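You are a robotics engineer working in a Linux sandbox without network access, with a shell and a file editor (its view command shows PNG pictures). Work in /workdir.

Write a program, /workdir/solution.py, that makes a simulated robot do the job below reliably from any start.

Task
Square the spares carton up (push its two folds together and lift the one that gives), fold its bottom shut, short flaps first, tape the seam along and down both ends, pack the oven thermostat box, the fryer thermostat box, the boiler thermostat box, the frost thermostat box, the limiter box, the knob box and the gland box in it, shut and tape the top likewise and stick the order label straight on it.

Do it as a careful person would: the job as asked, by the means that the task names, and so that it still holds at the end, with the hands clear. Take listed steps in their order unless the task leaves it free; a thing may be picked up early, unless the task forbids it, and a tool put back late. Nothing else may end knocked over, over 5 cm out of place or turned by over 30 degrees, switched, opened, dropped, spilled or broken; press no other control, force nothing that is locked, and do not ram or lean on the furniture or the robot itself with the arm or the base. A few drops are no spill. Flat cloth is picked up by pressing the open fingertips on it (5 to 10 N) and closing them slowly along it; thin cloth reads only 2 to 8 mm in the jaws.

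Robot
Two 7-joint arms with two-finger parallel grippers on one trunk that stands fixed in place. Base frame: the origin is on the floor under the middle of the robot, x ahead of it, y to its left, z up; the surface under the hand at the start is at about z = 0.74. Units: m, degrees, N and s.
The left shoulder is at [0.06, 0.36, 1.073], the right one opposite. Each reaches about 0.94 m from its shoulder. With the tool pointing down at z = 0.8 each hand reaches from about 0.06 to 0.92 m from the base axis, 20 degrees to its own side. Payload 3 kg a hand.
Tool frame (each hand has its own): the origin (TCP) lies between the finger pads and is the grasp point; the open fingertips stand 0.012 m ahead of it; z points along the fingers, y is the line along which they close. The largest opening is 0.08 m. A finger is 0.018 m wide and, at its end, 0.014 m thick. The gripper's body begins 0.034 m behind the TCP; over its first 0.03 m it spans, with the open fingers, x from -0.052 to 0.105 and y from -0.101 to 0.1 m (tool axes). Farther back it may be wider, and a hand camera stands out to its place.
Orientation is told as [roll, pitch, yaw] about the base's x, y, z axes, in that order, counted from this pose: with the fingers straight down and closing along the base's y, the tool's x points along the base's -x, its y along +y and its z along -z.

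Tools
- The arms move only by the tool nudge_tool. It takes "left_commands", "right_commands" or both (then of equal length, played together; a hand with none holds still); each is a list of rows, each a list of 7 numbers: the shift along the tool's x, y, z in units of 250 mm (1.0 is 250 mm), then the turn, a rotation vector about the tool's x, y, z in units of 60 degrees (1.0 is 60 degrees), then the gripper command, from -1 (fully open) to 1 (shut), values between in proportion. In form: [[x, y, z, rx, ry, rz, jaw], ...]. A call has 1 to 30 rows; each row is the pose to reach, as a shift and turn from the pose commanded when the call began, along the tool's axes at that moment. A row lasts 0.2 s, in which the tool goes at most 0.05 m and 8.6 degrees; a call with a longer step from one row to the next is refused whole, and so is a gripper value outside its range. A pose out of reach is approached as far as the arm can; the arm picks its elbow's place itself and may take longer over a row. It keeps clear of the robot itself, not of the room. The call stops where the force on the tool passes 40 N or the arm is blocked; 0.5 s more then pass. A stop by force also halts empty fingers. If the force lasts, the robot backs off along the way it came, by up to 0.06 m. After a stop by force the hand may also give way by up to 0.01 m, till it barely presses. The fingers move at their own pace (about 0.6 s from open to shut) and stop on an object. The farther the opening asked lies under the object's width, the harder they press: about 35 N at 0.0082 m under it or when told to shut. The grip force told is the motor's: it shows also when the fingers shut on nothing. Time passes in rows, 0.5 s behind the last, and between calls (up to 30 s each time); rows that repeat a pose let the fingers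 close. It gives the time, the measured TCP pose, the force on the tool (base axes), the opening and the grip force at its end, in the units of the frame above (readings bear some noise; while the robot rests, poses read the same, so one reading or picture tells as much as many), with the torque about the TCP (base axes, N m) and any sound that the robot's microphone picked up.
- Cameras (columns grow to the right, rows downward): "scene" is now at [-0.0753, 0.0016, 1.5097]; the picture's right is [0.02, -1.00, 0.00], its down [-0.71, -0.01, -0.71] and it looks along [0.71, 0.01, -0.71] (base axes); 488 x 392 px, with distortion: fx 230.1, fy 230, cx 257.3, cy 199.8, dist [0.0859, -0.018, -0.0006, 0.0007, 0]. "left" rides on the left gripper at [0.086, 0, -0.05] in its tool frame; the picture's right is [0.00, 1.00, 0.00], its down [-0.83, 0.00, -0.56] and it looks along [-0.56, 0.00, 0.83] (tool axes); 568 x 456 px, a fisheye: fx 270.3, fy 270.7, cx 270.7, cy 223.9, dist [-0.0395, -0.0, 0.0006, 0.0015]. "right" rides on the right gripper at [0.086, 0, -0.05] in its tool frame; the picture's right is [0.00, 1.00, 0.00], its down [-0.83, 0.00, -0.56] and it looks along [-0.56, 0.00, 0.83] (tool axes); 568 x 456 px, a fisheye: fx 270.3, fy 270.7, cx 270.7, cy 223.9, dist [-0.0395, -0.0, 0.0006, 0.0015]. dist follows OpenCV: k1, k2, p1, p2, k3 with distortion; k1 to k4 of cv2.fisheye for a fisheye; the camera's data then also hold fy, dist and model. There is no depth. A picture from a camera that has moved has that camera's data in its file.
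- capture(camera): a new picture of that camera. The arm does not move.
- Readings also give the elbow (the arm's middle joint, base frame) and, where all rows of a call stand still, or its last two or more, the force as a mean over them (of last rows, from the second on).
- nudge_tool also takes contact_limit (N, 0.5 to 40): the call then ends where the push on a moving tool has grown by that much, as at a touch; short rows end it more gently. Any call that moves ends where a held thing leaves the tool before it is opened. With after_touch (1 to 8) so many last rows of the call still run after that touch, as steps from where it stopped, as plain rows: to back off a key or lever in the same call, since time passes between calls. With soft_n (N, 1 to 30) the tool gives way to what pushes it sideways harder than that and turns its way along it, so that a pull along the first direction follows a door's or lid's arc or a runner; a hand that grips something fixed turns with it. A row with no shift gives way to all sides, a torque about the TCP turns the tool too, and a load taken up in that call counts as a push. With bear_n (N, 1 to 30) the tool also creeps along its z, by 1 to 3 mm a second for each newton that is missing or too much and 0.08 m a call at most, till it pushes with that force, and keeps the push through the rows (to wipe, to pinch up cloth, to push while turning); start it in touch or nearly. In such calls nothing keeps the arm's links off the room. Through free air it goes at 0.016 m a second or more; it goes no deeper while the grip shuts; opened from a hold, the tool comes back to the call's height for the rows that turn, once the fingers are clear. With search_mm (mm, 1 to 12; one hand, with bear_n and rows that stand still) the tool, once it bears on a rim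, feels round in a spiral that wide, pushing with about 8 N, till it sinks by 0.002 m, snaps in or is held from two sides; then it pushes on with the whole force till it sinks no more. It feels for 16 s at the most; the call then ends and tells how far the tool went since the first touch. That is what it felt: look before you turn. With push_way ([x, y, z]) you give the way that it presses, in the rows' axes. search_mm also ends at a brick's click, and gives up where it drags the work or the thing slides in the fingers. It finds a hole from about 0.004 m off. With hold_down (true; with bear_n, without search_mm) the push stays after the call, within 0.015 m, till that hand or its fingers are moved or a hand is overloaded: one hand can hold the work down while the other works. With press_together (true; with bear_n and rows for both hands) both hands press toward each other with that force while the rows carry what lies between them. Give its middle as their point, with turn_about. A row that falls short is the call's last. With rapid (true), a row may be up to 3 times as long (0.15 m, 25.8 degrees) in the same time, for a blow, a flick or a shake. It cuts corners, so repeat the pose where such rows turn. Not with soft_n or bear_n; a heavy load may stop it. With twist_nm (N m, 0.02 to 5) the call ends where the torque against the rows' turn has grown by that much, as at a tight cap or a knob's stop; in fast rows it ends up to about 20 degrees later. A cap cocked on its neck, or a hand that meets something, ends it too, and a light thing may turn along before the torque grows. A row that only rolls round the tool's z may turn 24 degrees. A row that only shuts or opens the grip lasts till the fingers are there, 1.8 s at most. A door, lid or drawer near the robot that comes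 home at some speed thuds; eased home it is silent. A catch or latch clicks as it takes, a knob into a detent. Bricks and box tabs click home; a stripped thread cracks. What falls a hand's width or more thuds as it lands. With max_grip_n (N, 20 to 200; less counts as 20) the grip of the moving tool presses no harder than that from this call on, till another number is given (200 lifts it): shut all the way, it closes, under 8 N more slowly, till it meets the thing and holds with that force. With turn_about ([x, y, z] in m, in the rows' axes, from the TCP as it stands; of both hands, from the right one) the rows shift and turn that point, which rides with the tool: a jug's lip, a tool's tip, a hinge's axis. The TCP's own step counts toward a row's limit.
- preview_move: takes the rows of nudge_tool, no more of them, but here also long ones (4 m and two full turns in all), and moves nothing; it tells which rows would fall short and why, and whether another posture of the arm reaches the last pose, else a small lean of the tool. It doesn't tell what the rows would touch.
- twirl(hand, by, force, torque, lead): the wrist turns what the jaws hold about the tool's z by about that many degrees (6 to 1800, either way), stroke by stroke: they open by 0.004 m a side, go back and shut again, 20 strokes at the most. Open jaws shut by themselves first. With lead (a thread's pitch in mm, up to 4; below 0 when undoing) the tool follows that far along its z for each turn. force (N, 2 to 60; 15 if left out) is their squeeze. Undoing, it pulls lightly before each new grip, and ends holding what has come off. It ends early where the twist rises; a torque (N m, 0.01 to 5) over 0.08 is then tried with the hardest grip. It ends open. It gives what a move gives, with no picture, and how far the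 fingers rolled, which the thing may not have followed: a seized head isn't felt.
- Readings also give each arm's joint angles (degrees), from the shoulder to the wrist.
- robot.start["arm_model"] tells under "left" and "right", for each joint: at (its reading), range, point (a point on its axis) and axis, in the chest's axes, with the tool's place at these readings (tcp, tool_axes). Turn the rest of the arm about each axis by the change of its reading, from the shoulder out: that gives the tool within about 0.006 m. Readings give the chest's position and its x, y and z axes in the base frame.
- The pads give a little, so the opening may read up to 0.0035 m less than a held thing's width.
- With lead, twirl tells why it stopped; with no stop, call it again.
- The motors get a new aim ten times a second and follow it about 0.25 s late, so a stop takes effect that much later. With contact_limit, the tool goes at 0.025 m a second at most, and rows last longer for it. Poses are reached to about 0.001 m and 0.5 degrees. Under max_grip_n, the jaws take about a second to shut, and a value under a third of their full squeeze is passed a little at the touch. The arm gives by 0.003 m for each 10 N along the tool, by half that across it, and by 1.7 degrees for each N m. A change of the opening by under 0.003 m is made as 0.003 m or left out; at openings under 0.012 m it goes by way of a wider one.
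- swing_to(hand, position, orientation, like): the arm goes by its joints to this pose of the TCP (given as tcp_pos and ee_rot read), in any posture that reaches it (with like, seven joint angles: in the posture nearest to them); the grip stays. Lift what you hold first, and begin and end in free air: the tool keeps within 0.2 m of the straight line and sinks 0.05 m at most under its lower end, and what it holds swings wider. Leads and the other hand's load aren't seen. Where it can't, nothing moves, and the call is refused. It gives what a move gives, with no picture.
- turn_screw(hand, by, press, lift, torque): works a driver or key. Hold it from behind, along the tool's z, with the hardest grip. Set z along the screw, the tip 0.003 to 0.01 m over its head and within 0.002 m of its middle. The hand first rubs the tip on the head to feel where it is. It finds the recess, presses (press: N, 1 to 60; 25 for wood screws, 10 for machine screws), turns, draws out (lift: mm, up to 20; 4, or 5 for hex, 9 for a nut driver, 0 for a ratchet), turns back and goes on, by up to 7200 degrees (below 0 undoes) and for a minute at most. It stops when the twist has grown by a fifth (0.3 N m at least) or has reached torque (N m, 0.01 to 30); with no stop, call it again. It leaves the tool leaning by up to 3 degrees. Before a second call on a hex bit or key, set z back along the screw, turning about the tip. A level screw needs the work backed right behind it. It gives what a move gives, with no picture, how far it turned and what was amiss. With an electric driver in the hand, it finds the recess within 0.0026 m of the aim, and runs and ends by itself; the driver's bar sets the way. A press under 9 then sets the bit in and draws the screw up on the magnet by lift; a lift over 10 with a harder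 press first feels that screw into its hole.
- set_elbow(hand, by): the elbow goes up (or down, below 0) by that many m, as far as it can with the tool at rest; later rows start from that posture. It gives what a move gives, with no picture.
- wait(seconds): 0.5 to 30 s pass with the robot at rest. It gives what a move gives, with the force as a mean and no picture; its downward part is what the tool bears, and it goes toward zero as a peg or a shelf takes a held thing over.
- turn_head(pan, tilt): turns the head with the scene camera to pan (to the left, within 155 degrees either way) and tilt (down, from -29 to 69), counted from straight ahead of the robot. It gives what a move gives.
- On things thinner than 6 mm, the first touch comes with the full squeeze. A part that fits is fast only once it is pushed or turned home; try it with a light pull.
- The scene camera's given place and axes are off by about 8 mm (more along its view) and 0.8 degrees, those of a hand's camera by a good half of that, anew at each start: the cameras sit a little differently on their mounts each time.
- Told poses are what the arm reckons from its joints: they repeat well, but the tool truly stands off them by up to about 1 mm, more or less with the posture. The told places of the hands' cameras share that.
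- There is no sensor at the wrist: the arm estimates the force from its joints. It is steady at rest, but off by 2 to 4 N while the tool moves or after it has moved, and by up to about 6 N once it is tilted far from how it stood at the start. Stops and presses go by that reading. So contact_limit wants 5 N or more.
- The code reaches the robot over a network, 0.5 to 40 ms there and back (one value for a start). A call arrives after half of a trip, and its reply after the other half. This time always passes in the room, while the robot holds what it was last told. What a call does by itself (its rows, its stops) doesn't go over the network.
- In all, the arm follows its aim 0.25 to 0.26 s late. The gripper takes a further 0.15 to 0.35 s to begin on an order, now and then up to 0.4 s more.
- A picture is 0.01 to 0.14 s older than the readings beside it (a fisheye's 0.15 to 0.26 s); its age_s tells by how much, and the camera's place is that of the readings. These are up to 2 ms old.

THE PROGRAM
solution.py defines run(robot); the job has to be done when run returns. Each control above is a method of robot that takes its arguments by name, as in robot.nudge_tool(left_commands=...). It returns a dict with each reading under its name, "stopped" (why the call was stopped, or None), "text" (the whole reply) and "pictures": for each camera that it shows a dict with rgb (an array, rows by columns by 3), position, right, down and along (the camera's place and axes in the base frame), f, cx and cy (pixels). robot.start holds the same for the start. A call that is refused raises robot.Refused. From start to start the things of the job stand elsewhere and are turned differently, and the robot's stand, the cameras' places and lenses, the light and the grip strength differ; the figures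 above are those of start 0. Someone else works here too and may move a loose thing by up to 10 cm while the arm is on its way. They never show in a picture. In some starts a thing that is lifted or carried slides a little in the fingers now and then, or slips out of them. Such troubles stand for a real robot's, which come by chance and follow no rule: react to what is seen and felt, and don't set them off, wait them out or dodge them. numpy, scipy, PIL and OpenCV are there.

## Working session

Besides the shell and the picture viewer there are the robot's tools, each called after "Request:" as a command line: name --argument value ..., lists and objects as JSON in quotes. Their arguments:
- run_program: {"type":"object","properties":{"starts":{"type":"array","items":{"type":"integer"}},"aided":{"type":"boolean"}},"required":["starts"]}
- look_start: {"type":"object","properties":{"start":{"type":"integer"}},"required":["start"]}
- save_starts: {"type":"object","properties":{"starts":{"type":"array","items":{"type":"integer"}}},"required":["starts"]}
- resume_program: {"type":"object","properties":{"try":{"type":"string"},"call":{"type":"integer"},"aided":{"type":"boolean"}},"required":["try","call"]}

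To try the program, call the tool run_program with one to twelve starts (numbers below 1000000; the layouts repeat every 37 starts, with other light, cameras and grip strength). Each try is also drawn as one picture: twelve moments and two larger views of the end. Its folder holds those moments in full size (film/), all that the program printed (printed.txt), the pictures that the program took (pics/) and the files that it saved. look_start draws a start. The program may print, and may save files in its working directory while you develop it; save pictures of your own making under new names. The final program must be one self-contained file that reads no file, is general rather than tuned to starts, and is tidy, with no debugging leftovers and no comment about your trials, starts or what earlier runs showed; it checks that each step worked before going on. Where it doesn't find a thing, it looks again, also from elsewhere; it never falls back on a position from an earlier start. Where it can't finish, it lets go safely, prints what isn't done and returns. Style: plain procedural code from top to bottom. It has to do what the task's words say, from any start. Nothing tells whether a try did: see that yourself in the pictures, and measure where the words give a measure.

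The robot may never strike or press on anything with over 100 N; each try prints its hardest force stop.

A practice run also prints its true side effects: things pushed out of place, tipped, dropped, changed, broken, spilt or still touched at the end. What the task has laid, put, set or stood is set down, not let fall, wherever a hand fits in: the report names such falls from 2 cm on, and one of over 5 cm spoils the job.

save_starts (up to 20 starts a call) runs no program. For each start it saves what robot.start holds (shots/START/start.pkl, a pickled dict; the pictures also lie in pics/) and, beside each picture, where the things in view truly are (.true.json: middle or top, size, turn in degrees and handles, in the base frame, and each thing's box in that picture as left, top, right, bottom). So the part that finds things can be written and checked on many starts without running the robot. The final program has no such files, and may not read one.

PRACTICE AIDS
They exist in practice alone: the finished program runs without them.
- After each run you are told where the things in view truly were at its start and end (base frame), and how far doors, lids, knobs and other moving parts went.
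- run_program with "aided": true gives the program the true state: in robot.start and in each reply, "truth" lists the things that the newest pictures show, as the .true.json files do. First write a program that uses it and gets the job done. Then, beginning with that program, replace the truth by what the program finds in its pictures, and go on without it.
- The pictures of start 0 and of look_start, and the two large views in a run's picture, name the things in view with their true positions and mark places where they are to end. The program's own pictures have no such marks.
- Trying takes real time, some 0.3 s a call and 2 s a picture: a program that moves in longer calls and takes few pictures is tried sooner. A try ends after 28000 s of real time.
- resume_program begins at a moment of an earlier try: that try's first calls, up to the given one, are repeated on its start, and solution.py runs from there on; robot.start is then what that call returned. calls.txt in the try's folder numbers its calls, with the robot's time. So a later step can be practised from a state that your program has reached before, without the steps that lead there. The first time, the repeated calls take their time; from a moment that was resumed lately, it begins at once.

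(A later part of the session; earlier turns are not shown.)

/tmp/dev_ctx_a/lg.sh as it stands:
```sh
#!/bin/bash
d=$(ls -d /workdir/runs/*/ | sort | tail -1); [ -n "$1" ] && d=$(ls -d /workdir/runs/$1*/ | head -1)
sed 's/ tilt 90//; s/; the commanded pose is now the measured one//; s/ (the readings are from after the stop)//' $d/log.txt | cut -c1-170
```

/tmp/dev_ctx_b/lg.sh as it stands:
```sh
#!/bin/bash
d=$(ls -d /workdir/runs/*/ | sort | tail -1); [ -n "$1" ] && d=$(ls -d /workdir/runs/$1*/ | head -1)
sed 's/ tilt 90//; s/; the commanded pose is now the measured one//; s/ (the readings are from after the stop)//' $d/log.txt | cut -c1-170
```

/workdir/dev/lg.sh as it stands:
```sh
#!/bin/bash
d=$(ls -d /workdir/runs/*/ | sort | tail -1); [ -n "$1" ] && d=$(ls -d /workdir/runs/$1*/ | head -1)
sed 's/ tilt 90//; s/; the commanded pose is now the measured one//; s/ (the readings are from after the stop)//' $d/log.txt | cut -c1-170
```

Request:
run_program --starts '[419,426,432,433,434,435,436,437,438,439,440,441]' --aided true

```text
start 419: the program ran to its end; ended at 1170 s after 611 calls; force stops 0; side effects: sp label is still touched; picture: runs/141_start419/film.png
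truly, at the start (base frame, m): spares carton middle [0.621, 0.054, 0.742], turned -69.0 degrees; oven thermostat box middle [0.634, 0.293, 0.76], turned 34.0 degrees; spares carton inside top [0.58, 0.038, 0.828], turned -69.0 degrees; fryer thermostat box middle [0.892, 0.162, 0.76], turned 52.0 degrees; boiler thermostat box middle [0.891, -0.073, 0.76], turned -14.0 degrees; frost thermostat box middle [0.615, 0.446, 0.76], turned -20.0 degrees; limiter box middle [0.751, 0.456, 0.758], turned 78.0 degrees; knob box middle [0.762, 0.235, 0.761], turned -66.0 degrees; gland box middle [0.93, 0.363, 0.755], turned -66.0 degrees; order label middle [0.684, -0.495, 0.815], turned -119.0 degrees; spares carton back bottom flap middle [0.595, -0.139, 0.752], turned to 0.0 degrees (shut 90.0, open 0.0); spares carton back wall middle [0.682, -0.105, 0.752], turned to 178.0 degrees (shut 90.0, open 0.0); spares carton back top flap middle [0.77, -0.072, 0.752], turned to 0.0 degrees (shut 90.0, open 0.0); spares carton front bottom flap middle [0.534, 0.02, 0.742], turned to 0.0 degrees (shut 90.0, open 0.0); red tape gun middle [0.783, -0.333, 0.769], turned -6.0 degrees; spares carton left bottom flap middle [0.525, 0.054, 0.749], turned to 0.0 degrees (shut 90.0, open 0.0)
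truly, at the end (base frame, m): spares carton middle [0.636, 0.077, 0.792], turned 0.0 degrees; order label middle [0.563, -0.534, 1.079], turned 20.0 degrees; spares carton front top flap middle [0.636, 0.034, 0.843], turned to 90.2 degrees (shut 90.0, open 0.0); spares carton left top flap middle [0.558, -0.01, 0.839], turned to 89.9 degrees (shut 90.0, open 0.0); spares carton right top flap middle [0.715, -0.01, 0.839], turned to 89.9 degrees (shut 90.0, open 0.0); label feeder middle [0.707, -0.508, 0.777], turned -119.0 degrees; spares carton back top flap middle [0.636, -0.053, 0.843], turned to 90.2 degrees (shut 90.0, open 0.0); spares carton left wall middle [0.514, -0.009, 0.792], turned to 89.9 degrees (shut 90.0, open 0.0)
truly, parts that move: spares carton back bottom flap turns from 90 (shut) to 0 (open) degrees: 0 at the start, 0 to 90.3 on the way, 90 at the end; spares carton back wall turns from 90 (shut) to 0 (open) degrees: 178 at the start, 45 to 178 on the way, 90.1 at the end; spares carton back top flap turns from 90 (shut) to 0 (open) degrees: 0 at the start, -24.5 to 90.3 on the way, 90.2 at the end; spares carton front bottom flap turns from 90 (shut) to 0 (open) degrees: 0 at the start, 0 to 90.3 on the way, 90.1 at the end; spares carton left bottom flap turns from 90 (shut) to 0 (open) degrees: 0 at the start, 0 to 99.4 on the way, 89.9 at the end; spares carton left wall turns from 90 (shut) to 0 (open) degrees: 2 at the start, 2 to 135 on the way, 89.9 at the end; spares carton left top flap turns from 90 (shut) to 0 (open) degrees: 0 at the start, 0 to 99.5 on the way, 89.9 at the end; spares carton front top flap turns from 90 (shut) to 0 (open) degrees: 0 at the start, -24.8 to 90.3 on the way, 90.2 at the end
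lay_label: the label is not in the fingers
lay_label: the label is not in the fingers
lay_label: the label is not in the fingers
put_label_on: the label is not in the fingers
put_label_on: the label is not to be seen

start 426: the program ran to its end; ended at 1078 s after 559 calls; force stops 0; side effects: none; picture: runs/141_start426/film.png
truly, at the start (base frame, m): spares carton middle [0.627, 0.122, 0.742], turned -67.0 degrees; oven thermostat box middle [0.561, 0.354, 0.76], turned -85.0 degrees; spares carton inside top [0.586, 0.104, 0.828], turned -67.0 degrees; fryer thermostat box middle [0.775, 0.325, 0.76], turned -178.0 degrees; boiler thermostat box middle [0.683, 0.409, 0.76], turned -158.0 degrees; frost thermostat box middle [0.532, 0.605, 0.76], turned -23.0 degrees; limiter box middle [0.626, 0.531, 0.758], turned -121.0 degrees; knob box middle [0.806, 0.493, 0.761], turned -43.0 degrees; gland box middle [0.895, 0.436, 0.755], turned 39.0 degrees; order label middle [0.588, -0.371, 0.815], turned -86.0 degrees; spares carton front bottom flap middle [0.54, 0.086, 0.742], turned to 0.0 degrees (shut 90.0, open 0.0); spares carton left bottom flap middle [0.531, 0.119, 0.749], turned to 0.0 degrees (shut 90.0, open 0.0); spares carton back bottom flap middle [0.606, -0.071, 0.752], turned to 0.0 degrees (shut 90.0, open 0.0); spares carton left wall middle [0.614, 0.154, 0.749], turned to 2.0 degrees (shut 90.0, open 0.0); spares carton back wall middle [0.692, -0.035, 0.752], turned to 178.0 degrees (shut 90.0, open 0.0); spares carton left top flap middle [0.697, 0.189, 0.749], turned to 0.0 degrees (shut 90.0, open 0.0)
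truly, at the end (base frame, m): spares carton middle [0.636, 0.159, 0.792], turned 0.0 degrees; order label middle [0.636, 0.029, 0.845], turned -89.0 degrees; label feeder middle [0.614, -0.369, 0.777], turned -86.0 degrees
truly, parts that move: spares carton front bottom flap turns from 90 (shut) to 0 (open) degrees: 0 at the start, 0 to 90.3 on the way, 90 at the end; spares carton left bottom flap turns from 90 (shut) to 0 (open) degrees: 0 at the start, 0 to 99.4 on the way, 89.8 at the end; spares carton back bottom flap turns from 90 (shut) to 0 (open) degrees: 0 at the start, 0 to 90.3 on the way, 90 at the end; spares carton left wall turns from 90 (shut) to 0 (open) degrees: 2 at the start, 2 to 135 on the way, 89.9 at the end; spares carton back wall turns from 90 (shut) to 0 (open) degrees: 178 at the start, 45 to 178 on the way, 90.1 at the end; spares carton left top flap turns from 90 (shut) to 0 (open) degrees: 0 at the start, 0 to 99.6 on the way, 89.9 at the end; spares carton front top flap turns from 90 (shut) to 0 (open) degrees: 0 at the start, -24.6 to 90.3 on the way, 90.2 at the end; spares carton back top flap turns from 90 (shut) to 0 (open) degrees: 0 at the start, -25 to 90.3 on the way, 90.2 at the end
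The label lies 0.5 degrees off the seam.
The carton is packed, taped and labelled.

start 432: the program ran to its end; ended at 1097 s after 555 calls; force stops 0; side effects: none; picture: runs/141_start432/film.png
truly, at the start (base frame, m): spares carton middle [0.559, 0.06, 0.742], turned -83.0 degrees; oven thermostat box middle [0.616, 0.392, 0.76], turned 169.0 degrees; spares carton inside top [0.515, 0.054, 0.828], turned -83.0 degrees; fryer thermostat box middle [0.618, 0.241, 0.76], turned -72.0 degrees; boiler thermostat box middle [0.891, 0.353, 0.76], turned -146.0 degrees; frost thermostat box middle [0.503, 0.38, 0.76], turned 121.0 degrees; limiter box middle [0.783, 0.269, 0.758], turned 125.0 degrees; knob box middle [0.876, 0.243, 0.761], turned 84.0 degrees; gland box middle [0.775, 0.365, 0.755], turned 16.0 degrees; order label middle [0.753, -0.543, 0.815], turned -66.0 degrees; spares carton back wall middle [0.581, -0.108, 0.752], turned to 178.0 degrees (shut 90.0, open 0.0); spares carton back bottom flap middle [0.488, -0.121, 0.752], turned to 0.0 degrees (shut 90.0, open 0.0); spares carton back top flap middle [0.674, -0.096, 0.752], turned to 0.0 degrees (shut 90.0, open 0.0); spares carton front bottom flap middle [0.466, 0.048, 0.742], turned to 0.0 degrees (shut 90.0, open 0.0); spares carton left wall middle [0.555, 0.095, 0.749], turned to 2.0 degrees (shut 90.0, open 0.0); spares carton left bottom flap middle [0.465, 0.083, 0.749], turned to 0.0 degrees (shut 90.0, open 0.0)
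truly, at the end (base frame, m): spares carton middle [0.634, 0.078, 0.792], turned 1.0 degrees; order label middle [0.638, -0.055, 0.845], turned -91.0 degrees
truly, parts that move: spares carton back wall turns from 90 (shut) to 0 (open) degrees: 178 at the start, 45 to 178 on the way, 90.1 at the end; spares carton back bottom flap turns from 90 (shut) to 0 (open) degrees: 0 at the start, 0 to 90.3 on the way, 90 at the end; spares carton back top flap turns from 90 (shut) to 0 (open) degrees: 0 at the start, -24.7 to 90.3 on the way, 90.2 at the end; spares carton front bottom flap turns from 90 (shut) to 0 (open) degrees: 0 at the start, 0 to 90.3 on the way, 90 at the end; spares carton left wall turns from 90 (shut) to 0 (open) degrees: 2 at the start, 2 to 135 on the way, 89.9 at the end; spares carton left bottom flap turns from 90 (shut) to 0 (open) degrees: 0 at the start, 0 to 99.3 on the way, 89.8 at the end; spares carton left top flap turns from 90 (shut) to 0 (open) degrees: 0 at the start, 0 to 99.7 on the way, 89.9 at the end; spares carton front top flap turns from 90 (shut) to 0 (open) degrees: 0 at the start, -23.8 to 90.3 on the way, 90.2 at the end
The boiler thermostat box: the boiler thermostat box is not in the jaws
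The label lies 1.5 degrees off the seam.
The carton is packed, taped and labelled.

start 433: the program ran to its end; ended at 1087 s after 557 calls; force stops 0; side effects: none; picture: runs/141_start433/film.png
truly, at the start (base frame, m): spares carton middle [0.629, 0.005, 0.742], turned -80.0 degrees; oven thermostat box middle [0.565, 0.229, 0.76], turned -55.0 degrees; spares carton inside top [0.585, -0.002, 0.828], turned -80.0 degrees; fryer thermostat box middle [0.832, 0.061, 0.76], turned 147.0 degrees; boiler thermostat box middle [0.853, 0.206, 0.76], turned -46.0 degrees; frost thermostat box middle [0.574, 0.402, 0.76], turned 68.0 degrees; limiter box middle [0.675, 0.233, 0.758], turned -30.0 degrees; knob box middle [0.706, 0.436, 0.761], turned -23.0 degrees; gland box middle [0.71, 0.328, 0.755], turned 57.0 degrees; order label middle [0.775, -0.558, 0.815], turned -85.0 degrees; spares carton back bottom flap middle [0.565, -0.178, 0.752], turned to 0.0 degrees (shut 90.0, open 0.0); spares carton back wall middle [0.658, -0.162, 0.752], turned to 178.0 degrees (shut 90.0, open 0.0); spares carton front bottom flap middle [0.536, -0.011, 0.742], turned to 0.0 degrees (shut 90.0, open 0.0); spares carton left bottom flap middle [0.534, 0.025, 0.749], turned to 0.0 degrees (shut 90.0, open 0.0); spares carton left wall middle [0.623, 0.04, 0.749], turned to 2.0 degrees (shut 90.0, open 0.0); spares carton back top flap middle [0.75, -0.146, 0.752], turned to 0.0 degrees (shut 90.0, open 0.0)
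truly, at the end (base frame, m): spares carton middle [0.635, 0.077, 0.792], turned 0.0 degrees; order label middle [0.636, -0.052, 0.845], turned -89.0 degrees; red tape gun middle [0.659, -0.391, 0.769], turned 4.0 degrees
truly, parts that move: spares carton back bottom flap turns from 90 (shut) to 0 (open) degrees: 0 at the start, 0 to 90.3 on the way, 90.1 at the end; spares carton back wall turns from 90 (shut) to 0 (open) degrees: 178 at the start, 45 to 178 on the way, 90.1 at the end; spares carton front bottom flap turns from 90 (shut) to 0 (open) degrees: 0 at the start, 0 to 90.3 on the way, 90.1 at the end; spares carton left bottom flap turns from 90 (shut) to 0 (open) degrees: 0 at the start, 0 to 99.4 on the way, 89.8 at the end; spares carton left wall turns from 90 (shut) to 0 (open) degrees: 2 at the start, 2 to 135 on the way, 89.9 at the end; spares carton back top flap turns from 90 (shut) to 0 (open) degrees: 0 at the start, -24.8 to 90.3 on the way, 90.2 at the end; spares carton left top flap turns from 90 (shut) to 0 (open) degrees: 0 at the start, 0 to 99.6 on the way, 89.9 at the end; spares carton front top flap turns from 90 (shut) to 0 (open) degrees: 0 at the start, -24.2 to 90.3 on the way, 90.2 at the end
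The boiler thermostat box: the boiler thermostat box is not in the jaws
The fryer thermostat box: stopped in row 4 (left hand): the held thing left the tool; the commanded pose is now the measured one
The label lies 0.8 degrees off the seam.
The carton is packed, taped and labelled.

start 434: the program ran to its end; ended at 1121 s after 604 calls; force stops 0; side effects: none; picture: runs/141_start434/film.png
truly, at the start (base frame, m): spares carton middle [0.652, 0.045, 0.742], turned -88.0 degrees; oven thermostat box middle [0.528, 0.219, 0.76], turned -133.0 degrees; spares carton inside top [0.607, 0.043, 0.828], turned -88.0 degrees; fryer thermostat box middle [0.617, 0.406, 0.76], turned 111.0 degrees; boiler thermostat box middle [0.763, 0.25, 0.76], turned -146.0 degrees; frost thermostat box middle [0.516, 0.363, 0.76], turned 178.0 degrees; limiter box middle [0.633, 0.246, 0.758], turned 60.0 degrees; knob box middle [0.85, 0.401, 0.761], turned 31.0 degrees; gland box middle [0.723, 0.354, 0.755], turned -3.0 degrees; order label middle [0.754, -0.518, 0.815], turned -89.0 degrees; spares carton back bottom flap middle [0.566, -0.129, 0.752], turned to 0.0 degrees (shut 90.0, open 0.0); spares carton back wall middle [0.659, -0.125, 0.752], turned to 178.0 degrees (shut 90.0, open 0.0); spares carton back top flap middle [0.753, -0.121, 0.752], turned to 0.0 degrees (shut 90.0, open 0.0); red tape gun middle [0.668, -0.348, 0.769], turned 6.0 degrees; spares carton front bottom flap middle [0.558, 0.041, 0.742], turned to 0.0 degrees (shut 90.0, open 0.0); spares carton left bottom flap middle [0.561, 0.076, 0.749], turned to 0.0 degrees (shut 90.0, open 0.0)
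truly, at the end (base frame, m): spares carton middle [0.634, 0.078, 0.792], turned 0.0 degrees; order label middle [0.633, -0.047, 0.845], turned -93.0 degrees
truly, parts that move: spares carton back bottom flap turns from 90 (shut) to 0 (open) degrees: 0 at the start, 0 to 90.3 on the way, 90 at the end; spares carton back wall turns from 90 (shut) to 0 (open) degrees: 178 at the start, 45 to 178 on the way, 90.1 at the end; spares carton back top flap turns from 90 (shut) to 0 (open) degrees: 0 at the start, -24.3 to 90.3 on the way, 90.2 at the end; spares carton front bottom flap turns from 90 (shut) to 0 (open) degrees: 0 at the start, 0 to 90.3 on the way, 90 at the end; spares carton left bottom flap turns from 90 (shut) to 0 (open) degrees: 0 at the start, 0 to 99.3 on the way, 89.8 at the end; spares carton left wall turns from 90 (shut) to 0 (open) degrees: 2 at the start, 2 to 135 on the way, 89.9 at the end; spares carton left top flap turns from 90 (shut) to 0 (open) degrees: 0 at the start, 0 to 99.6 on the way, 89.9 at the end; spares carton front top flap turns from 90 (shut) to 0 (open) degrees: 0 at the start, -23.9 to 90.3 on the way, 90.2 at the end
The boiler thermostat box: stopped in row 5 (left hand): the force on the tool changed by as much as was asked; the commanded pose now lies on the row's line, as far along as the tool got
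The boiler thermostat box: stopped in row 5 (left hand): the force on the tool changed by as much as was asked; the commanded pose now lies on the row's line, as far along as the tool got
The boiler thermostat box: stopped in row 5 (left hand): the force on the tool changed by as much as was asked; the commanded pose now lies on the row's line, as far along as the tool got
The boiler thermostat box: stopped in row 5 (left hand): the force on the tool changed by as much as was asked; the commanded pose now lies on the row's line, as far along as the tool got
The boiler thermostat box: stopped in row 5 (left hand): the force on the tool changed by as much as was asked; the commanded pose now lies on the row's line, as far along as the tool got
The boiler thermostat box: stopped in row 5 (left hand): the force on the tool changed by as much as was asked; the commanded pose now lies on the row's line, as far along as the tool got
The boiler thermostat box: stopped in row 6 (left hand): the force on the tool changed by as much as was asked; the commanded pose now lies on the row's line, as far along as the tool got
The boiler thermostat box: stopped in row 5 (left hand): the force on the tool changed by as much as was asked; the commanded pose now lies on the row's line, as far along as the tool got
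pack_boxes: the boiler thermostat box could not be picked up
The boiler thermostat box: stopped in row 5 (left hand): the force on the tool changed by as much as was asked; the commanded pose now lies on the row's line, as far along as the tool got
The label lies 3.6 degrees off the seam.
The carton is packed, taped and labelled.

start 435: the program ran to its end; ended at 1032 s after 530 calls; force stops 0; side effects: none; picture: runs/141_start435/film.png
truly, at the start (base frame, m): spares carton middle [0.65, 0.031, 0.742], turned -98.0 degrees; oven thermostat box middle [0.541, 0.395, 0.76], turned 134.0 degrees; spares carton inside top [0.606, 0.037, 0.828], turned -98.0 degrees; fryer thermostat box middle [0.571, 0.22, 0.76], turned -34.0 degrees; boiler thermostat box middle [0.734, 0.401, 0.76], turned -22.0 degrees; frost thermostat box middle [0.737, 0.233, 0.76], turned 106.0 degrees; limiter box middle [0.63, 0.344, 0.758], turned -12.0 degrees; knob box middle [0.727, 0.305, 0.761], turned -90.0 degrees; gland box middle [0.856, 0.065, 0.755], turned 20.0 degrees; order label middle [0.675, -0.535, 0.815], turned -90.0 degrees; spares carton back bottom flap middle [0.532, -0.124, 0.752], turned to 0.0 degrees (shut 90.0, open 0.0); spares carton front bottom flap middle [0.557, 0.044, 0.742], turned to 0.0 degrees (shut 90.0, open 0.0); spares carton left bottom flap middle [0.566, 0.079, 0.749], turned to 0.0 degrees (shut 90.0, open 0.0); spares carton back wall middle [0.625, -0.137, 0.752], turned to 178.0 degrees (shut 90.0, open 0.0); spares carton left wall middle [0.655, 0.065, 0.749], turned to 2.0 degrees (shut 90.0, open 0.0); spares carton back top flap middle [0.718, -0.151, 0.752], turned to 0.0 degrees (shut 90.0, open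 0.0)
truly, at the end (base frame, m): spares carton middle [0.631, 0.071, 0.792], turned 2.0 degrees; order label middle [0.637, -0.058, 0.845], turned -89.0 degrees; label feeder middle [0.701, -0.535, 0.777], turned -90.0 degrees; red tape gun middle [0.654, -0.364, 0.769], turned 0.0 degrees
truly, parts that move: spares carton back bottom flap turns from 90 (shut) to 0 (open) degrees: 0 at the start, 0 to 90.3 on the way, 90 at the end; spares carton front bottom flap turns from 90 (shut) to 0 (open) degrees: 0 at the start, 0 to 90.3 on the way, 90.1 at the end; spares carton left bottom flap turns from 90 (shut) to 0 (open) degrees: 0 at the start, 0 to 99.1 on the way, 89.9 at the end; spares carton back wall turns from 90 (shut) to 0 (open) degrees: 178 at the start, 45 to 178 on the way, 90.1 at the end; spares carton left wall turns from 90 (shut) to 0 (open) degrees: 2 at the start, 2 to 135 on the way, 89.9 at the end; spares carton back top flap turns from 90 (shut) to 0 (open) degrees: 0 at the start, -24.3 to 90.3 on the way, 90.2 at the end; spares carton left top flap turns from 90 (shut) to 0 (open) degrees: 0 at the start, 0 to 99.2 on the way, 89.9 at the end; spares carton front top flap turns from 90 (shut) to 0 (open) degrees: 0 at the start, -24.5 to 90.3 on the way, 90.2 at the end
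The label lies 0.8 degrees off the seam.
The carton is packed, taped and labelled.

start 436: the program ran to its end; ended at 1045 s after 539 calls; force stops 0; side effects: none; picture: runs/141_start436/film.png
truly, at the start (base frame, m): spares carton middle [0.602, -0.016, 0.742], turned -94.0 degrees; oven thermostat box middle [0.655, 0.285, 0.76], turned 40.0 degrees; spares carton inside top [0.557, -0.014, 0.828], turned -94.0 degrees; fryer thermostat box middle [0.566, 0.405, 0.76], turned 144.0 degrees; boiler thermostat box middle [0.837, 0.078, 0.76], turned -173.0 degrees; frost thermostat box middle [0.859, 0.186, 0.76], turned 178.0 degrees; limiter box middle [0.664, 0.178, 0.758], turned -144.0 degrees; knob box middle [0.718, 0.386, 0.761], turned 164.0 degrees; gland box middle [0.771, 0.287, 0.755], turned 36.0 degrees; order label middle [0.715, -0.56, 0.815], turned -105.0 degrees; spares carton back bottom flap middle [0.497, -0.18, 0.752], turned to 0.0 degrees (shut 90.0, open 0.0); spares carton back wall middle [0.591, -0.186, 0.752], turned to 178.0 degrees (shut 90.0, open 0.0); spares carton front bottom flap middle [0.508, -0.011, 0.742], turned to 0.0 degrees (shut 90.0, open 0.0); spares carton left bottom flap middle [0.514, 0.024, 0.749], turned to 0.0 degrees (shut 90.0, open 0.0); spares carton left wall middle [0.604, 0.019, 0.749], turned to 2.0 degrees (shut 90.0, open 0.0); spares carton back top flap middle [0.684, -0.192, 0.752], turned to 0.0 degrees (shut 90.0, open 0.0)
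truly, at the end (base frame, m): spares carton middle [0.633, 0.076, 0.792], turned 1.0 degrees; order label middle [0.635, -0.055, 0.845], turned -90.0 degrees
truly, parts that move: spares carton back bottom flap turns from 90 (shut) to 0 (open) degrees: 0 at the start, 0 to 90.3 on the way, 90.1 at the end; spares carton back wall turns from 90 (shut) to 0 (open) degrees: 178 at the start, 45 to 178 on the way, 90.1 at the end; spares carton front bottom flap turns from 90 (shut) to 0 (open) degrees: 0 at the start, 0 to 90.3 on the way, 90.1 at the end; spares carton left bottom flap turns from 90 (shut) to 0 (open) degrees: 0 at the start, 0 to 99.1 on the way, 89.8 at the end; spares carton left wall turns from 90 (shut) to 0 (open) degrees: 2 at the start, 2 to 135 on the way, 89.9 at the end; spares carton back top flap turns from 90 (shut) to 0 (open) degrees: 0 at the start, -24.3 to 90.3 on the way, 90.2 at the end; spares carton left top flap turns from 90 (shut) to 0 (open) degrees: 0 at the start, 0 to 99.4 on the way, 89.9 at the end; spares carton front top flap turns from 90 (shut) to 0 (open) degrees: 0 at the start, -24.9 to 90.3 on the way, 90.2 at the end
The label lies 0.5 degrees off the seam.
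The carton is packed, taped and labelled.

start 437: the program ran to its end; ended at 1094 s after 574 calls; force stops 0; side effects: none; picture: runs/141_start437/film.png
truly, at the start (base frame, m): spares carton middle [0.567, 0.024, 0.742], turned -75.0 degrees; oven thermostat box middle [0.657, 0.23, 0.76], turned 107.0 degrees; spares carton inside top [0.524, 0.013, 0.828], turned -75.0 degrees; fryer thermostat box middle [0.531, 0.288, 0.76], turned 69.0 degrees; boiler thermostat box middle [0.831, 0.302, 0.76], turned 122.0 degrees; frost thermostat box middle [0.576, 0.433, 0.76], turned 63.0 degrees; limiter box middle [0.639, 0.318, 0.758], turned 95.0 degrees; knob box middle [0.745, 0.369, 0.761], turned -91.0 degrees; gland box middle [0.767, 0.472, 0.755], turned 87.0 degrees; order label middle [0.753, -0.53, 0.815], turned -100.0 degrees; spares carton back wall middle [0.612, -0.139, 0.752], turned to 178.0 degrees (shut 90.0, open 0.0); spares carton back bottom flap middle [0.522, -0.164, 0.752], turned to 0.0 degrees (shut 90.0, open 0.0); spares carton back top flap middle [0.703, -0.114, 0.752], turned to 0.0 degrees (shut 90.0, open 0.0); red tape gun middle [0.655, -0.346, 0.769], turned 6.0 degrees; spares carton front bottom flap middle [0.477, -0.001, 0.742], turned to 0.0 degrees (shut 90.0, open 0.0); spares carton left wall middle [0.558, 0.058, 0.749], turned to 2.0 degrees (shut 90.0, open 0.0)
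truly, at the end (base frame, m): spares carton middle [0.634, 0.075, 0.792], turned 0.0 degrees; order label middle [0.635, -0.054, 0.845], turned -91.0 degrees; red tape gun middle [0.655, -0.343, 0.769], turned 5.0 degrees
truly, parts that move: spares carton back wall turns from 90 (shut) to 0 (open) degrees: 178 at the start, 45 to 178 on the way, 90 at the end; spares carton back bottom flap turns from 90 (shut) to 0 (open) degrees: 0 at the start, 0 to 90.3 on the way, 90 at the end; spares carton back top flap turns from 90 (shut) to 0 (open) degrees: 0 at the start, -24.9 to 90.3 on the way, 90.2 at the end; spares carton front bottom flap turns from 90 (shut) to 0 (open) degrees: 0 at the start, 0 to 90.3 on the way, 90 at the end; spares carton left wall turns from 90 (shut) to 0 (open) degrees: 2 at the start, 2 to 135 on the way, 90 at the end; spares carton left bottom flap turns from 90 (shut) to 0 (open) degrees: 0 at the start, 0 to 99.4 on the way, 89.8 at the end; spares carton left top flap turns from 90 (shut) to 0 (open) degrees: 0 at the start, 0 to 99.4 on the way, 89.9 at the end; spares carton front top flap turns from 90 (shut) to 0 (open) degrees: 0 at the start, -24.7 to 90.3 on the way, 90.2 at the end
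The oven thermostat box: stopped in row 7 (left hand): the held thing left the tool; the commanded pose is now the measured one
put_gun_back: stopped in row 24 (right hand): the held thing left the tool; the commanded pose is now the measured one
The fryer thermostat box: stopped in row 8 (left hand): the held thing left the tool; the commanded pose is now the measured one
The label lies 1.6 degrees off the seam.
The carton is packed, taped and labelled.

start 438: the program ran to its end; ended at 1036 s after 539 calls; force stops 0; side effects: none; picture: runs/141_start438/film.png
truly, at the start (base frame, m): spares carton middle [0.635, 0.07, 0.742], turned -90.0 degrees; oven thermostat box middle [0.51, 0.226, 0.76], turned -99.0 degrees; spares carton inside top [0.59, 0.07, 0.828], turned -90.0 degrees; fryer thermostat box middle [0.85, 0.345, 0.76], turned -108.0 degrees; boiler thermostat box middle [0.626, 0.266, 0.76], turned -88.0 degrees; frost thermostat box middle [0.569, 0.444, 0.76], turned 175.0 degrees; limiter box middle [0.722, 0.272, 0.758], turned -82.0 degrees; knob box middle [0.729, 0.391, 0.761], turned -168.0 degrees; gland box middle [0.845, 0.244, 0.755], turned 176.0 degrees; order label middle [0.675, -0.485, 0.815], turned -90.0 degrees; spares carton back bottom flap middle [0.541, -0.1, 0.752], turned to 0.0 degrees (shut 90.0, open 0.0); spares carton front bottom flap middle [0.541, 0.07, 0.742], turned to 0.0 degrees (shut 90.0, open 0.0); spares carton left bottom flap middle [0.545, 0.105, 0.749], turned to 0.0 degrees (shut 90.0, open 0.0); spares carton back wall middle [0.635, -0.1, 0.752], turned to 178.0 degrees (shut 90.0, open 0.0); spares carton left wall middle [0.635, 0.105, 0.749], turned to 2.0 degrees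 (shut 90.0, open 0.0); spares carton back top flap middle [0.729, -0.1, 0.752], turned to 0.0 degrees (shut 90.0, open 0.0)
truly, at the end (base frame, m): spares carton middle [0.637, 0.076, 0.792], turned 0.0 degrees; order label middle [0.637, -0.054, 0.845], turned -91.0 degrees; label feeder middle [0.701, -0.485, 0.777], turned -90.0 degrees
truly, parts that move: spares carton back bottom flap turns from 90 (shut) to 0 (open) degrees: 0 at the start, 0 to 90.3 on the way, 90 at the end; spares carton front bottom flap turns from 90 (shut) to 0 (open) degrees: 0 at the start, 0 to 90.3 on the way, 90.1 at the end; spares carton left bottom flap turns from 90 (shut) to 0 (open) degrees: 0 at the start, 0 to 99.2 on the way, 89.7 at the end; spares carton back wall turns from 90 (shut) to 0 (open) degrees: 178 at the start, 45 to 178 on the way, 90.1 at the end; spares carton left wall turns from 90 (shut) to 0 (open) degrees: 2 at the start, 2 to 135 on the way, 89.9 at the end; spares carton back top flap turns from 90 (shut) to 0 (open) degrees: 0 at the start, -25 to 90.3 on the way, 90.2 at the end; spares carton left top flap turns from 90 (shut) to 0 (open) degrees: 0 at the start, 0 to 99.5 on the way, 89.9 at the end; spares carton front top flap turns from 90 (shut) to 0 (open) degrees: 0 at the start, -24.5 to 90.3 on the way, 90.2 at the end
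The oven thermostat box: the oven thermostat box is not in the jaws
The label lies 1.2 degrees off the seam.
The carton is packed, taped and labelled.

start 439: the program ran to its end; ended at 1056 s after 545 calls; force stops 0; side effects: none; picture: runs/141_start439/film.png
truly, at the start (base frame, m): spares carton middle [0.591, 0.005, 0.742], turned -94.0 degrees; oven thermostat box middle [0.638, 0.363, 0.76], turned 100.0 degrees; spares carton inside top [0.547, 0.008, 0.828], turned -94.0 degrees; fryer thermostat box middle [0.588, 0.461, 0.76], turned 32.0 degrees; boiler thermostat box middle [0.747, 0.29, 0.76], turned 154.0 degrees; frost thermostat box middle [0.561, 0.205, 0.76], turned 85.0 degrees; limiter box middle [0.653, 0.232, 0.758], turned -22.0 degrees; knob box middle [0.842, 0.367, 0.761], turned -179.0 degrees; gland box middle [0.756, 0.195, 0.755], turned 172.0 degrees; order label middle [0.601, -0.522, 0.815], turned -84.0 degrees; spares carton back bottom flap middle [0.485, -0.158, 0.752], turned to 0.0 degrees (shut 90.0, open 0.0); spares carton back wall middle [0.579, -0.165, 0.752], turned to 178.0 degrees (shut 90.0, open 0.0); spares carton front bottom flap middle [0.498, 0.012, 0.742], turned to 0.0 degrees (shut 90.0, open 0.0); spares carton left bottom flap middle [0.504, 0.046, 0.749], turned to 0.0 degrees (shut 90.0, open 0.0); spares carton left wall middle [0.594, 0.04, 0.749], turned to 2.0 degrees (shut 90.0, open 0.0); spares carton back top flap middle [0.672, -0.172, 0.752], turned to 0.0 degrees (shut 90.0, open 0.0)
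truly, at the end (base frame, m): spares carton middle [0.635, 0.078, 0.792], turned 0.0 degrees; order label middle [0.635, -0.053, 0.845], turned -91.0 degrees; label feeder middle [0.627, -0.519, 0.777], turned -84.0 degrees; red tape gun middle [0.651, -0.337, 0.769], turned -9.0 degrees
truly, parts that move: spares carton back bottom flap turns from 90 (shut) to 0 (open) degrees: 0 at the start, 0 to 90.3 on the way, 90 at the end; spares carton back wall turns from 90 (shut) to 0 (open) degrees: 178 at the start, 45 to 178 on the way, 90.1 at the end; spares carton front bottom flap turns from 90 (shut) to 0 (open) degrees: 0 at the start, 0 to 90.3 on the way, 90.1 at the end; spares carton left bottom flap turns from 90 (shut) to 0 (open) degrees: 0 at the start, 0 to 99.5 on the way, 89.8 at the end; spares carton left wall turns from 90 (shut) to 0 (open) degrees: 2 at the start, 2 to 135 on the way, 89.9 at the end; spares carton back top flap turns from 90 (shut) to 0 (open) degrees: 0 at the start, -24.7 to 90.3 on the way, 90.2 at the end; spares carton left top flap turns from 90 (shut) to 0 (open) degrees: 0 at the start, 0 to 99.5 on the way, 89.9 at the end; spares carton front top flap turns from 90 (shut) to 0 (open) degrees: 0 at the start, -25.1 to 90.3 on the way, 90.2 at the end
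The label lies 0.4 degrees off the seam.
The carton is packed, taped and labelled.

start 440: the program ran to its end; ended at 1042 s after 537 calls; force stops 0; side effects: none; picture: runs/141_start440/film.png
truly, at the start (base frame, m): spares carton middle [0.569, 0.088, 0.742], turned -89.0 degrees; oven thermostat box middle [0.521, 0.363, 0.76], turned -75.0 degrees; spares carton inside top [0.524, 0.087, 0.828], turned -89.0 degrees; fryer thermostat box middle [0.882, 0.452, 0.76], turned 143.0 degrees; boiler thermostat box middle [0.811, 0.293, 0.76], turned 160.0 degrees; frost thermostat box middle [0.699, 0.479, 0.76], turned 98.0 degrees; limiter box middle [0.649, 0.561, 0.758], turned 55.0 degrees; knob box middle [0.709, 0.3, 0.761], turned -1.0 degrees; gland box middle [0.784, 0.107, 0.755], turned -94.0 degrees; order label middle [0.615, -0.428, 0.815], turned -88.0 degrees; spares carton back bottom flap middle [0.477, -0.084, 0.752], turned to 0.0 degrees (shut 90.0, open 0.0); spares carton back wall middle [0.571, -0.082, 0.752], turned to 178.0 degrees (shut 90.0, open 0.0); spares carton front bottom flap middle [0.475, 0.086, 0.742], turned to 0.0 degrees (shut 90.0, open 0.0); spares carton back top flap middle [0.665, -0.081, 0.752], turned to 0.0 degrees (shut 90.0, open 0.0); spares carton left bottom flap middle [0.478, 0.122, 0.749], turned to 0.0 degrees (shut 90.0, open 0.0); spares carton left wall middle [0.568, 0.123, 0.749], turned to 2.0 degrees (shut 90.0, open 0.0)
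truly, at the end (base frame, m): spares carton middle [0.637, 0.127, 0.792], turned 0.0 degrees; order label middle [0.636, -0.003, 0.845], turned -91.0 degrees; label feeder middle [0.641, -0.427, 0.777], turned -88.0 degrees
truly, parts that move: spares carton back bottom flap turns from 90 (shut) to 0 (open) degrees: 0 at the start, 0 to 90.3 on the way, 90 at the end; spares carton back wall turns from 90 (shut) to 0 (open) degrees: 178 at the start, 45 to 178 on the way, 90.1 at the end; spares carton front bottom flap turns from 90 (shut) to 0 (open) degrees: 0 at the start, 0 to 90.3 on the way, 90.1 at the end; spares carton back top flap turns from 90 (shut) to 0 (open) degrees: 0 at the start, -24.2 to 90.3 on the way, 90.2 at the end; spares carton left bottom flap turns from 90 (shut) to 0 (open) degrees: 0 at the start, 0 to 99.3 on the way, 89.9 at the end; spares carton left wall turns from 90 (shut) to 0 (open) degrees: 2 at the start, 2 to 135 on the way, 89.9 at the end; spares carton left top flap turns from 90 (shut) to 0 (open) degrees: 0 at the start, 0 to 99.6 on the way, 89.9 at the end; spares carton front top flap turns from 90 (shut) to 0 (open) degrees: 0 at the start, -25.5 to 90.3 on the way, 90.2 at the end
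The fryer thermostat box: stopped in row 29 (left hand): the held thing left the tool; the commanded pose is now the measured one
The label lies 1.1 degrees off the seam.
The carton is packed, taped and labelled.

start 441: the program ran to its end; ended at 1115 s after 564 calls; force stops 0; side effects: none; picture: runs/141_start441/film.png
truly, at the start (base frame, m): spares carton middle [0.635, 0.02, 0.742], turned -90.0 degrees; oven thermostat box middle [0.61, 0.23, 0.76], turned -85.0 degrees; spares carton inside top [0.59, 0.02, 0.828], turned -90.0 degrees; fryer thermostat box middle [0.739, 0.39, 0.76], turned -107.0 degrees; boiler thermostat box middle [0.753, 0.27, 0.76], turned -106.0 degrees; frost thermostat box middle [0.534, 0.399, 0.76], turned -98.0 degrees; limiter box middle [0.501, 0.304, 0.758], turned 31.0 degrees; knob box middle [0.876, 0.301, 0.761], turned 118.0 degrees; gland box middle [0.873, 0.197, 0.755], turned 159.0 degrees; order label middle [0.675, -0.535, 0.815], turned -90.0 degrees; spares carton back wall middle [0.635, -0.15, 0.752], turned to 178.0 degrees (shut 90.0, open 0.0); spares carton back top flap middle [0.729, -0.15, 0.752], turned to 0.0 degrees (shut 90.0, open 0.0); spares carton back bottom flap middle [0.541, -0.15, 0.752], turned to 0.0 degrees (shut 90.0, open 0.0); spares carton front top flap middle [0.729, 0.02, 0.742], turned to 0.0 degrees (shut 90.0, open 0.0); spares carton left wall middle [0.635, 0.055, 0.749], turned to 2.0 degrees (shut 90.0, open 0.0); spares carton left top flap middle [0.725, 0.055, 0.749], turned to 0.0 degrees (shut 90.0, open 0.0)
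truly, at the end (base frame, m): spares carton middle [0.635, 0.077, 0.792], turned 0.0 degrees; order label middle [0.636, -0.054, 0.845], turned -90.0 degrees; label feeder middle [0.701, -0.535, 0.777], turned -90.0 degrees; red tape gun middle [0.652, -0.363, 0.769], turned 0.0 degrees
truly, parts that move: spares carton back wall turns from 90 (shut) to 0 (open) degrees: 178 at the start, 45 to 178 on the way, 90.1 at the end; spares carton back top flap turns from 90 (shut) to 0 (open) degrees: 0 at the start, -23.5 to 90.3 on the way, 90.2 at the end; spares carton back bottom flap turns from 90 (shut) to 0 (open) degrees: 0 at the start, 0 to 90.3 on the way, 90 at the end; spares carton front top flap turns from 90 (shut) to 0 (open) degrees: 0 at the start, -24.7 to 90.3 on the way, 90.2 at the end; spares carton left wall turns from 90 (shut) to 0 (open) degrees: 2 at the start, 2 to 135 on the way, 89.9 at the end; spares carton left top flap turns from 90 (shut) to 0 (open) degrees: 0 at the start, 0 to 99.3 on the way, 89.9 at the end; spares carton left bottom flap turns from 90 (shut) to 0 (open) degrees: 0 at the start, 0 to 99 on the way, 89.8 at the end; spares carton front bottom flap turns from 90 (shut) to 0 (open) degrees: 0 at the start, 0 to 90.3 on the way, 90.1 at the end
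The oven thermostat box: stopped in row 4 (left hand): the held thing left the tool; the commanded pose is now the measured one
The label lies 0.4 degrees off the seam.
The carton is packed, taped and labelled.
```

```bash
cd /workdir/dev; cat o1; cat label.py; ./lg.sh 141_start419 | sed -n '/^== 8/,$p' | cut -c1-200; ./lg.sh 141_start419 | sed -n '/^== 1/,/^== 2/p' | cut -c1-160
```

```text
139_start416 pick15:fry0.88/6
139_start431 flat0:
134_start333 find_carton21:True
134_start338 find_boxes11:lim0.95/31
134_start339 flat0:
134_start403 pick14:fry0.68/9
{'flat': '2/20', 'cams': '0/20', 'corner': '0/20', 'find_boxes': '1/276', 'pick': '2/190', 'gun': '0/90', 'folds': '0/20', 'find_carton': '1/461', 'slide': '0/40', 'seam': '0/40', 'end': '0/80', 'shorts': '0/120', 'longs': '0/120', 'stow': '0/142', 'label_on_carton': '0/60', 'label': '0/20', 'lay_label': '0/22'}


# ---------------------------------------------------------------- the label

LABEL_GRIP = A(-0.052, -0.030, 0)  # where it is pinched, from its middle


def sideways(heading, dip):
    """Tool axes of a hand that points along heading, dip degrees down, and closes from above and below."""
    z, x = way(heading) * cos(dip) - Z * sin(dip), way(heading + 90)
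    return np.column_stack([x, np.cross(z, x), z])


def label_pinch():
    """Where the label is pinched, and at what angle to its length: as nearly across it as the arm reaches."""
    centre, heading = S.label
    p = at(centre, LABEL_Z + 0.005) + rot(Z, heading) @ LABEL_GRIP
    return p, next((angle for angle in (75, 68, 61) if posture('right', p + 0.015 * X, sideways(heading + angle, 33)) is not None), 54)


def take_label():
    """Pinch the corner that stands out from the feeder and peel the label off."""
    _, heading = S.label = find_on_right('label', label_in, look_down('right', *S.label, 0.98))
    p, angle = label_pinch()
    before, R = p - 0.035 * way(heading + 25), sideways(heading + angle, 33)
    print('   pinch', angle)  #DEV
    go(right=[(at(S.aim['right'][0], 1.02), S.aim['right'][1]), (at(before, 1.0), R)], jaws={'right': 0.03})
    settle('right')
    go(right=(before, R), step=0.03)
    go(right=(p, R), step=0.01, hold=1)
    lb('in')  #DEV
    grip('right', 0, 3, max_grip_n=20)
    lb('shut')  #DEV
    go(right=[(p + 0.035 * Z, R), (p + 0.105 * Z + 0.02 * way(heading), R), (p + 0.145 * Z + 0.02 * way(heading), R)], step=0.005)
    lb('up')  #DEV


def on_flap_middle(x, y, z):
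    """A point counted from the middle of the right top flap, x along the seam."""
    return at(S.centre, S.top) + rot(Z, near(S.yaw, 0, 180)) @ A(x, y - WIDE / 2, z)


def lay_label():
    """Lower the label until its far end lies on the right flap; lift and turn it until it is seen to lie straight."""
    _, angle = label_pinch()
    heading = near(S.yaw, 0, 180) - 1.7  # it swings left as it is let go
    target = on_flap_middle(0.003, 0.005 - 0.0004 * (75 - angle), 0)  # the palm has to stay clear of the wall
    p, R = target + 0.022 * Z + rot(Z, heading) @ LABEL_GRIP, sideways(heading + angle - 1, 0)
    go(right=[(at(S.aim['right'][0], 1.0), S.aim['right'][1]), (at(p - 0.12 * R[:, 2], 1.0), R)])
    settle('right')
    go(right=(p + 0.05 * Z, R), step=0.03)
    over('left', on_flap_middle(0.05, 0.03, 0), upright(heading), height=1.06)
    for _ in range(4):
        go(right=[(p + 0.03 * Z, R), (p, R)], step=0.005, hold=2)
        seen = label_in(look('left'), S.top + 0.006, around(target, 0.08), 0.016)
        need(seen, 'the label is not in the fingers')
        print('   laid', mm(seen[0] - target), round(seen[1] - heading, 1))  #DEV
        if abs(heading - seen[1]) < 1.5 and np.linalg.norm((target - seen[0])[:2]) < 0.005:
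            return
        shift('right', 0.03 * Z, step=0.005)
        turn = rot(Z, heading - seen[1])
        p, R = at(target + turn @ (p - seen[0]), p[2]), turn @ R
    go(right=[(p + 0.03 * Z, R), (p, R)], step=0.005, hold=2)


def let_label_go():
    """Hold the label's far half down with two fingertips and draw the other hand off it."""
    (p, R), heading = S.aim['right'], near(S.yaw, 0, 180)
    P = leaning(way(heading - 90), 25)

    def thumb(z):
        return touching(on_flap_middle(0.03, 0.013, z), P, -0.009)

    go(left=[(on_flap_middle(0.03, 0.1, 0.2), S.aim['left'][1]), thumb(0.1)], jaws={'left': 0.025})
    settle('left')
    go(left=thumb(0.02), step=0.02)
    for z in (0.009, 0.005, 0.001, -0.003):
        if lag('left')[2] > -0.003:  # a bowed label meets the fingertips early, and gives only when the jaws open
            go(left=thumb(z), step=0.005, hold=1)
    print('   pressed', mm(lag('left')), mm(lag('right')), round(1000 * (pose('left')[0] - thumb(0)[0])[2]))  #DEV
    grip('right', 0.013)
    go(right=(p + 0.006 * Z, R), jaws={'right': 0.02}, hold=3)
    go(left=thumb(-0.003), step=0.005, hold=1)
    lb('open')  #DEV
    go(right=(p + 0.008 * Z - 0.036 * R[:, 2], R), step=0.004)
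    lb('out')  #DEV
    go(right=[(p + up * Z - back * R[:, 2], R) for up, back in ((0.04, 0.06), (0.14, 0.16))], step=0.03)
    shift('left', 0.03 * Z, step=0.01)


def label_on_carton():
    find_carton()
    return label_in(look_down('left', S.centre - 0.04 * X, 0, 1.05), S.top, around(S.centre, 0.1))


def press_label(centre, heading):
    """Press the label on along its middle and then along its sides; wiping would drag the carton."""
    def spot(x, z):
        return at(centre + x * way(heading), S.top + z), upright(heading)

    go(left=spot(0.046, 0.04), jaws={'left': 0})
    for width, direction in ((0, -1), (0.04, 1)):
        dabs = product(direction * np.linspace(-0.044, 0.044, 5), (0.02, 0.016, 0.012, 0.009, 0.009, 0.02, 0.02))
        go(left=[spot(*dab) for dab in dabs], jaws={'left': width}, step=0.024)
== 8 stick the label on call 537 t 1046
   carton [1 -0] 0.1 sk0 1.00 err [0 -0] 0.1
   carton [0 0] 0.2 sk0 1.00 err [-1 0] 0.2
   label [686 -496] -28.5 0.97 err [2 -1] 0.5
   pinch 75
lay_label: the label is not in the fingers
   TROUBLE call 559 t 1097 [] qL[34 36 -4 68 2 76 29] qR[ 2 34 10 126 115 76 -75]
lay_label: the label is not in the fingers
   TROUBLE call 569 t 1111 [] qL[34 36 -4 68 2 76 29] qR[ 2 35 10 126 115 76 -75]
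lay_label: the label is not in the fingers
   TROUBLE call 579 t 1125 [] qL[34 36 -3 68 2 76 29] qR[ 1 35 11 126 115 76 -75]
put_label_on: the label is not in the fingers
   TROUBLE call 584 t 1131 ['put_label_on:1821'] qL[33 36 -3 62 2 82 29] qR[ -1  0 12 136 111 71 -50]
   carton [0 -0] 0.3 sk0 0.94 err [-1 -0] 0.3
   carton [-0 -0] 0.7 sk1 0.99 err [-1 -0] 0.7
put_label_on: the label is not to be seen
   TROUBLE call 610 t 1170 ['put_label_on:1820', 'take_label:1636'] qL[ -2 26 -16 110 75 97 41] qR[ -1 -9 -14 119 -2 70 -34]
== 1 square the carton up call 33 t 55
   BOX limiter 0.67 [733 446] err [-18 -10] -5 False 0 11
   BOX gland 0.91 [924 363] err [-6 0] -2 False 0 11
   move boiler thermostat (('right', 0, -56, 0, 0.008, 0), '[565 230 0]', -150)
   gripped boiler thermostat 0.0724 93.2
   settle right (array([  23.,   29.,   28.,  103., -108.,   24.,  -72.]), array([  95.,   42.,  -55.,  112.,  -24.,  -12., -120.])) [1 0 -0]
   settle right (array([ 104.,   49., -133.,  143.,   34.,   77.,  -49.]), array([-18., -31.,   0., 145.,   0.,  66., -18.])) [1 1 0]
   move fryer thermostat (('left', 90, -28, 0, 0.018, 0), '[805 350 0]', -180)
   BOX fryer thermostat 1.00 [889 163] err [-3 1] 0 False 0 14
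   gripped fryer thermostat 0.0509 143.6
   move gland (('left', 90, -28, 0, 0.018, 0), '[845 510 0]', -210)
   BOX gland 0.73 [927 362] err [-3 -1] 1 False 0 15
   gripped gland 0.0451 177.5
   move boiler thermostat (('left', 90, 0, 0, 0.018, 0), '[665 530 0]', -180)
   gripped boiler thermostat 0.0507 201.7
   gun [743 -346] -5.6 1.00 err [3 -0] 0.4
   folds 0.54 [-3 3] 0.5
   touch 0.0068
   strain 0.0076
   elbow left None qL[ -8  19  32 135  55  15 -101] qR[-26 45 41 97 -8 52 -99] [0 -1 0]
   elbow right None qL[ -8  19  32 135  55  14 -100] qR[ -1  37  12  97  18  53 -115] [-0 1 0]
   elbow left None qL[ -3  16  26 131  87  25 -128] qR[ -8  38  18  94  29  63 -120] [0 0 0]
   elbow left None qL[ -6  21  29 126 107  37 -146] qR[ -14  42  26  93  43  72 -125] [0 -1 0]
   elbow right None qL[ -6  21  29 126 107  37 -146] qR[ -4  39  13  92  51  76 -129] [-1 2 0]
   carton [-5 -0] 87.0 sk13 0.98 err [0 0] 1.0
== 2 fold the bottom shut call 129 t 282
```

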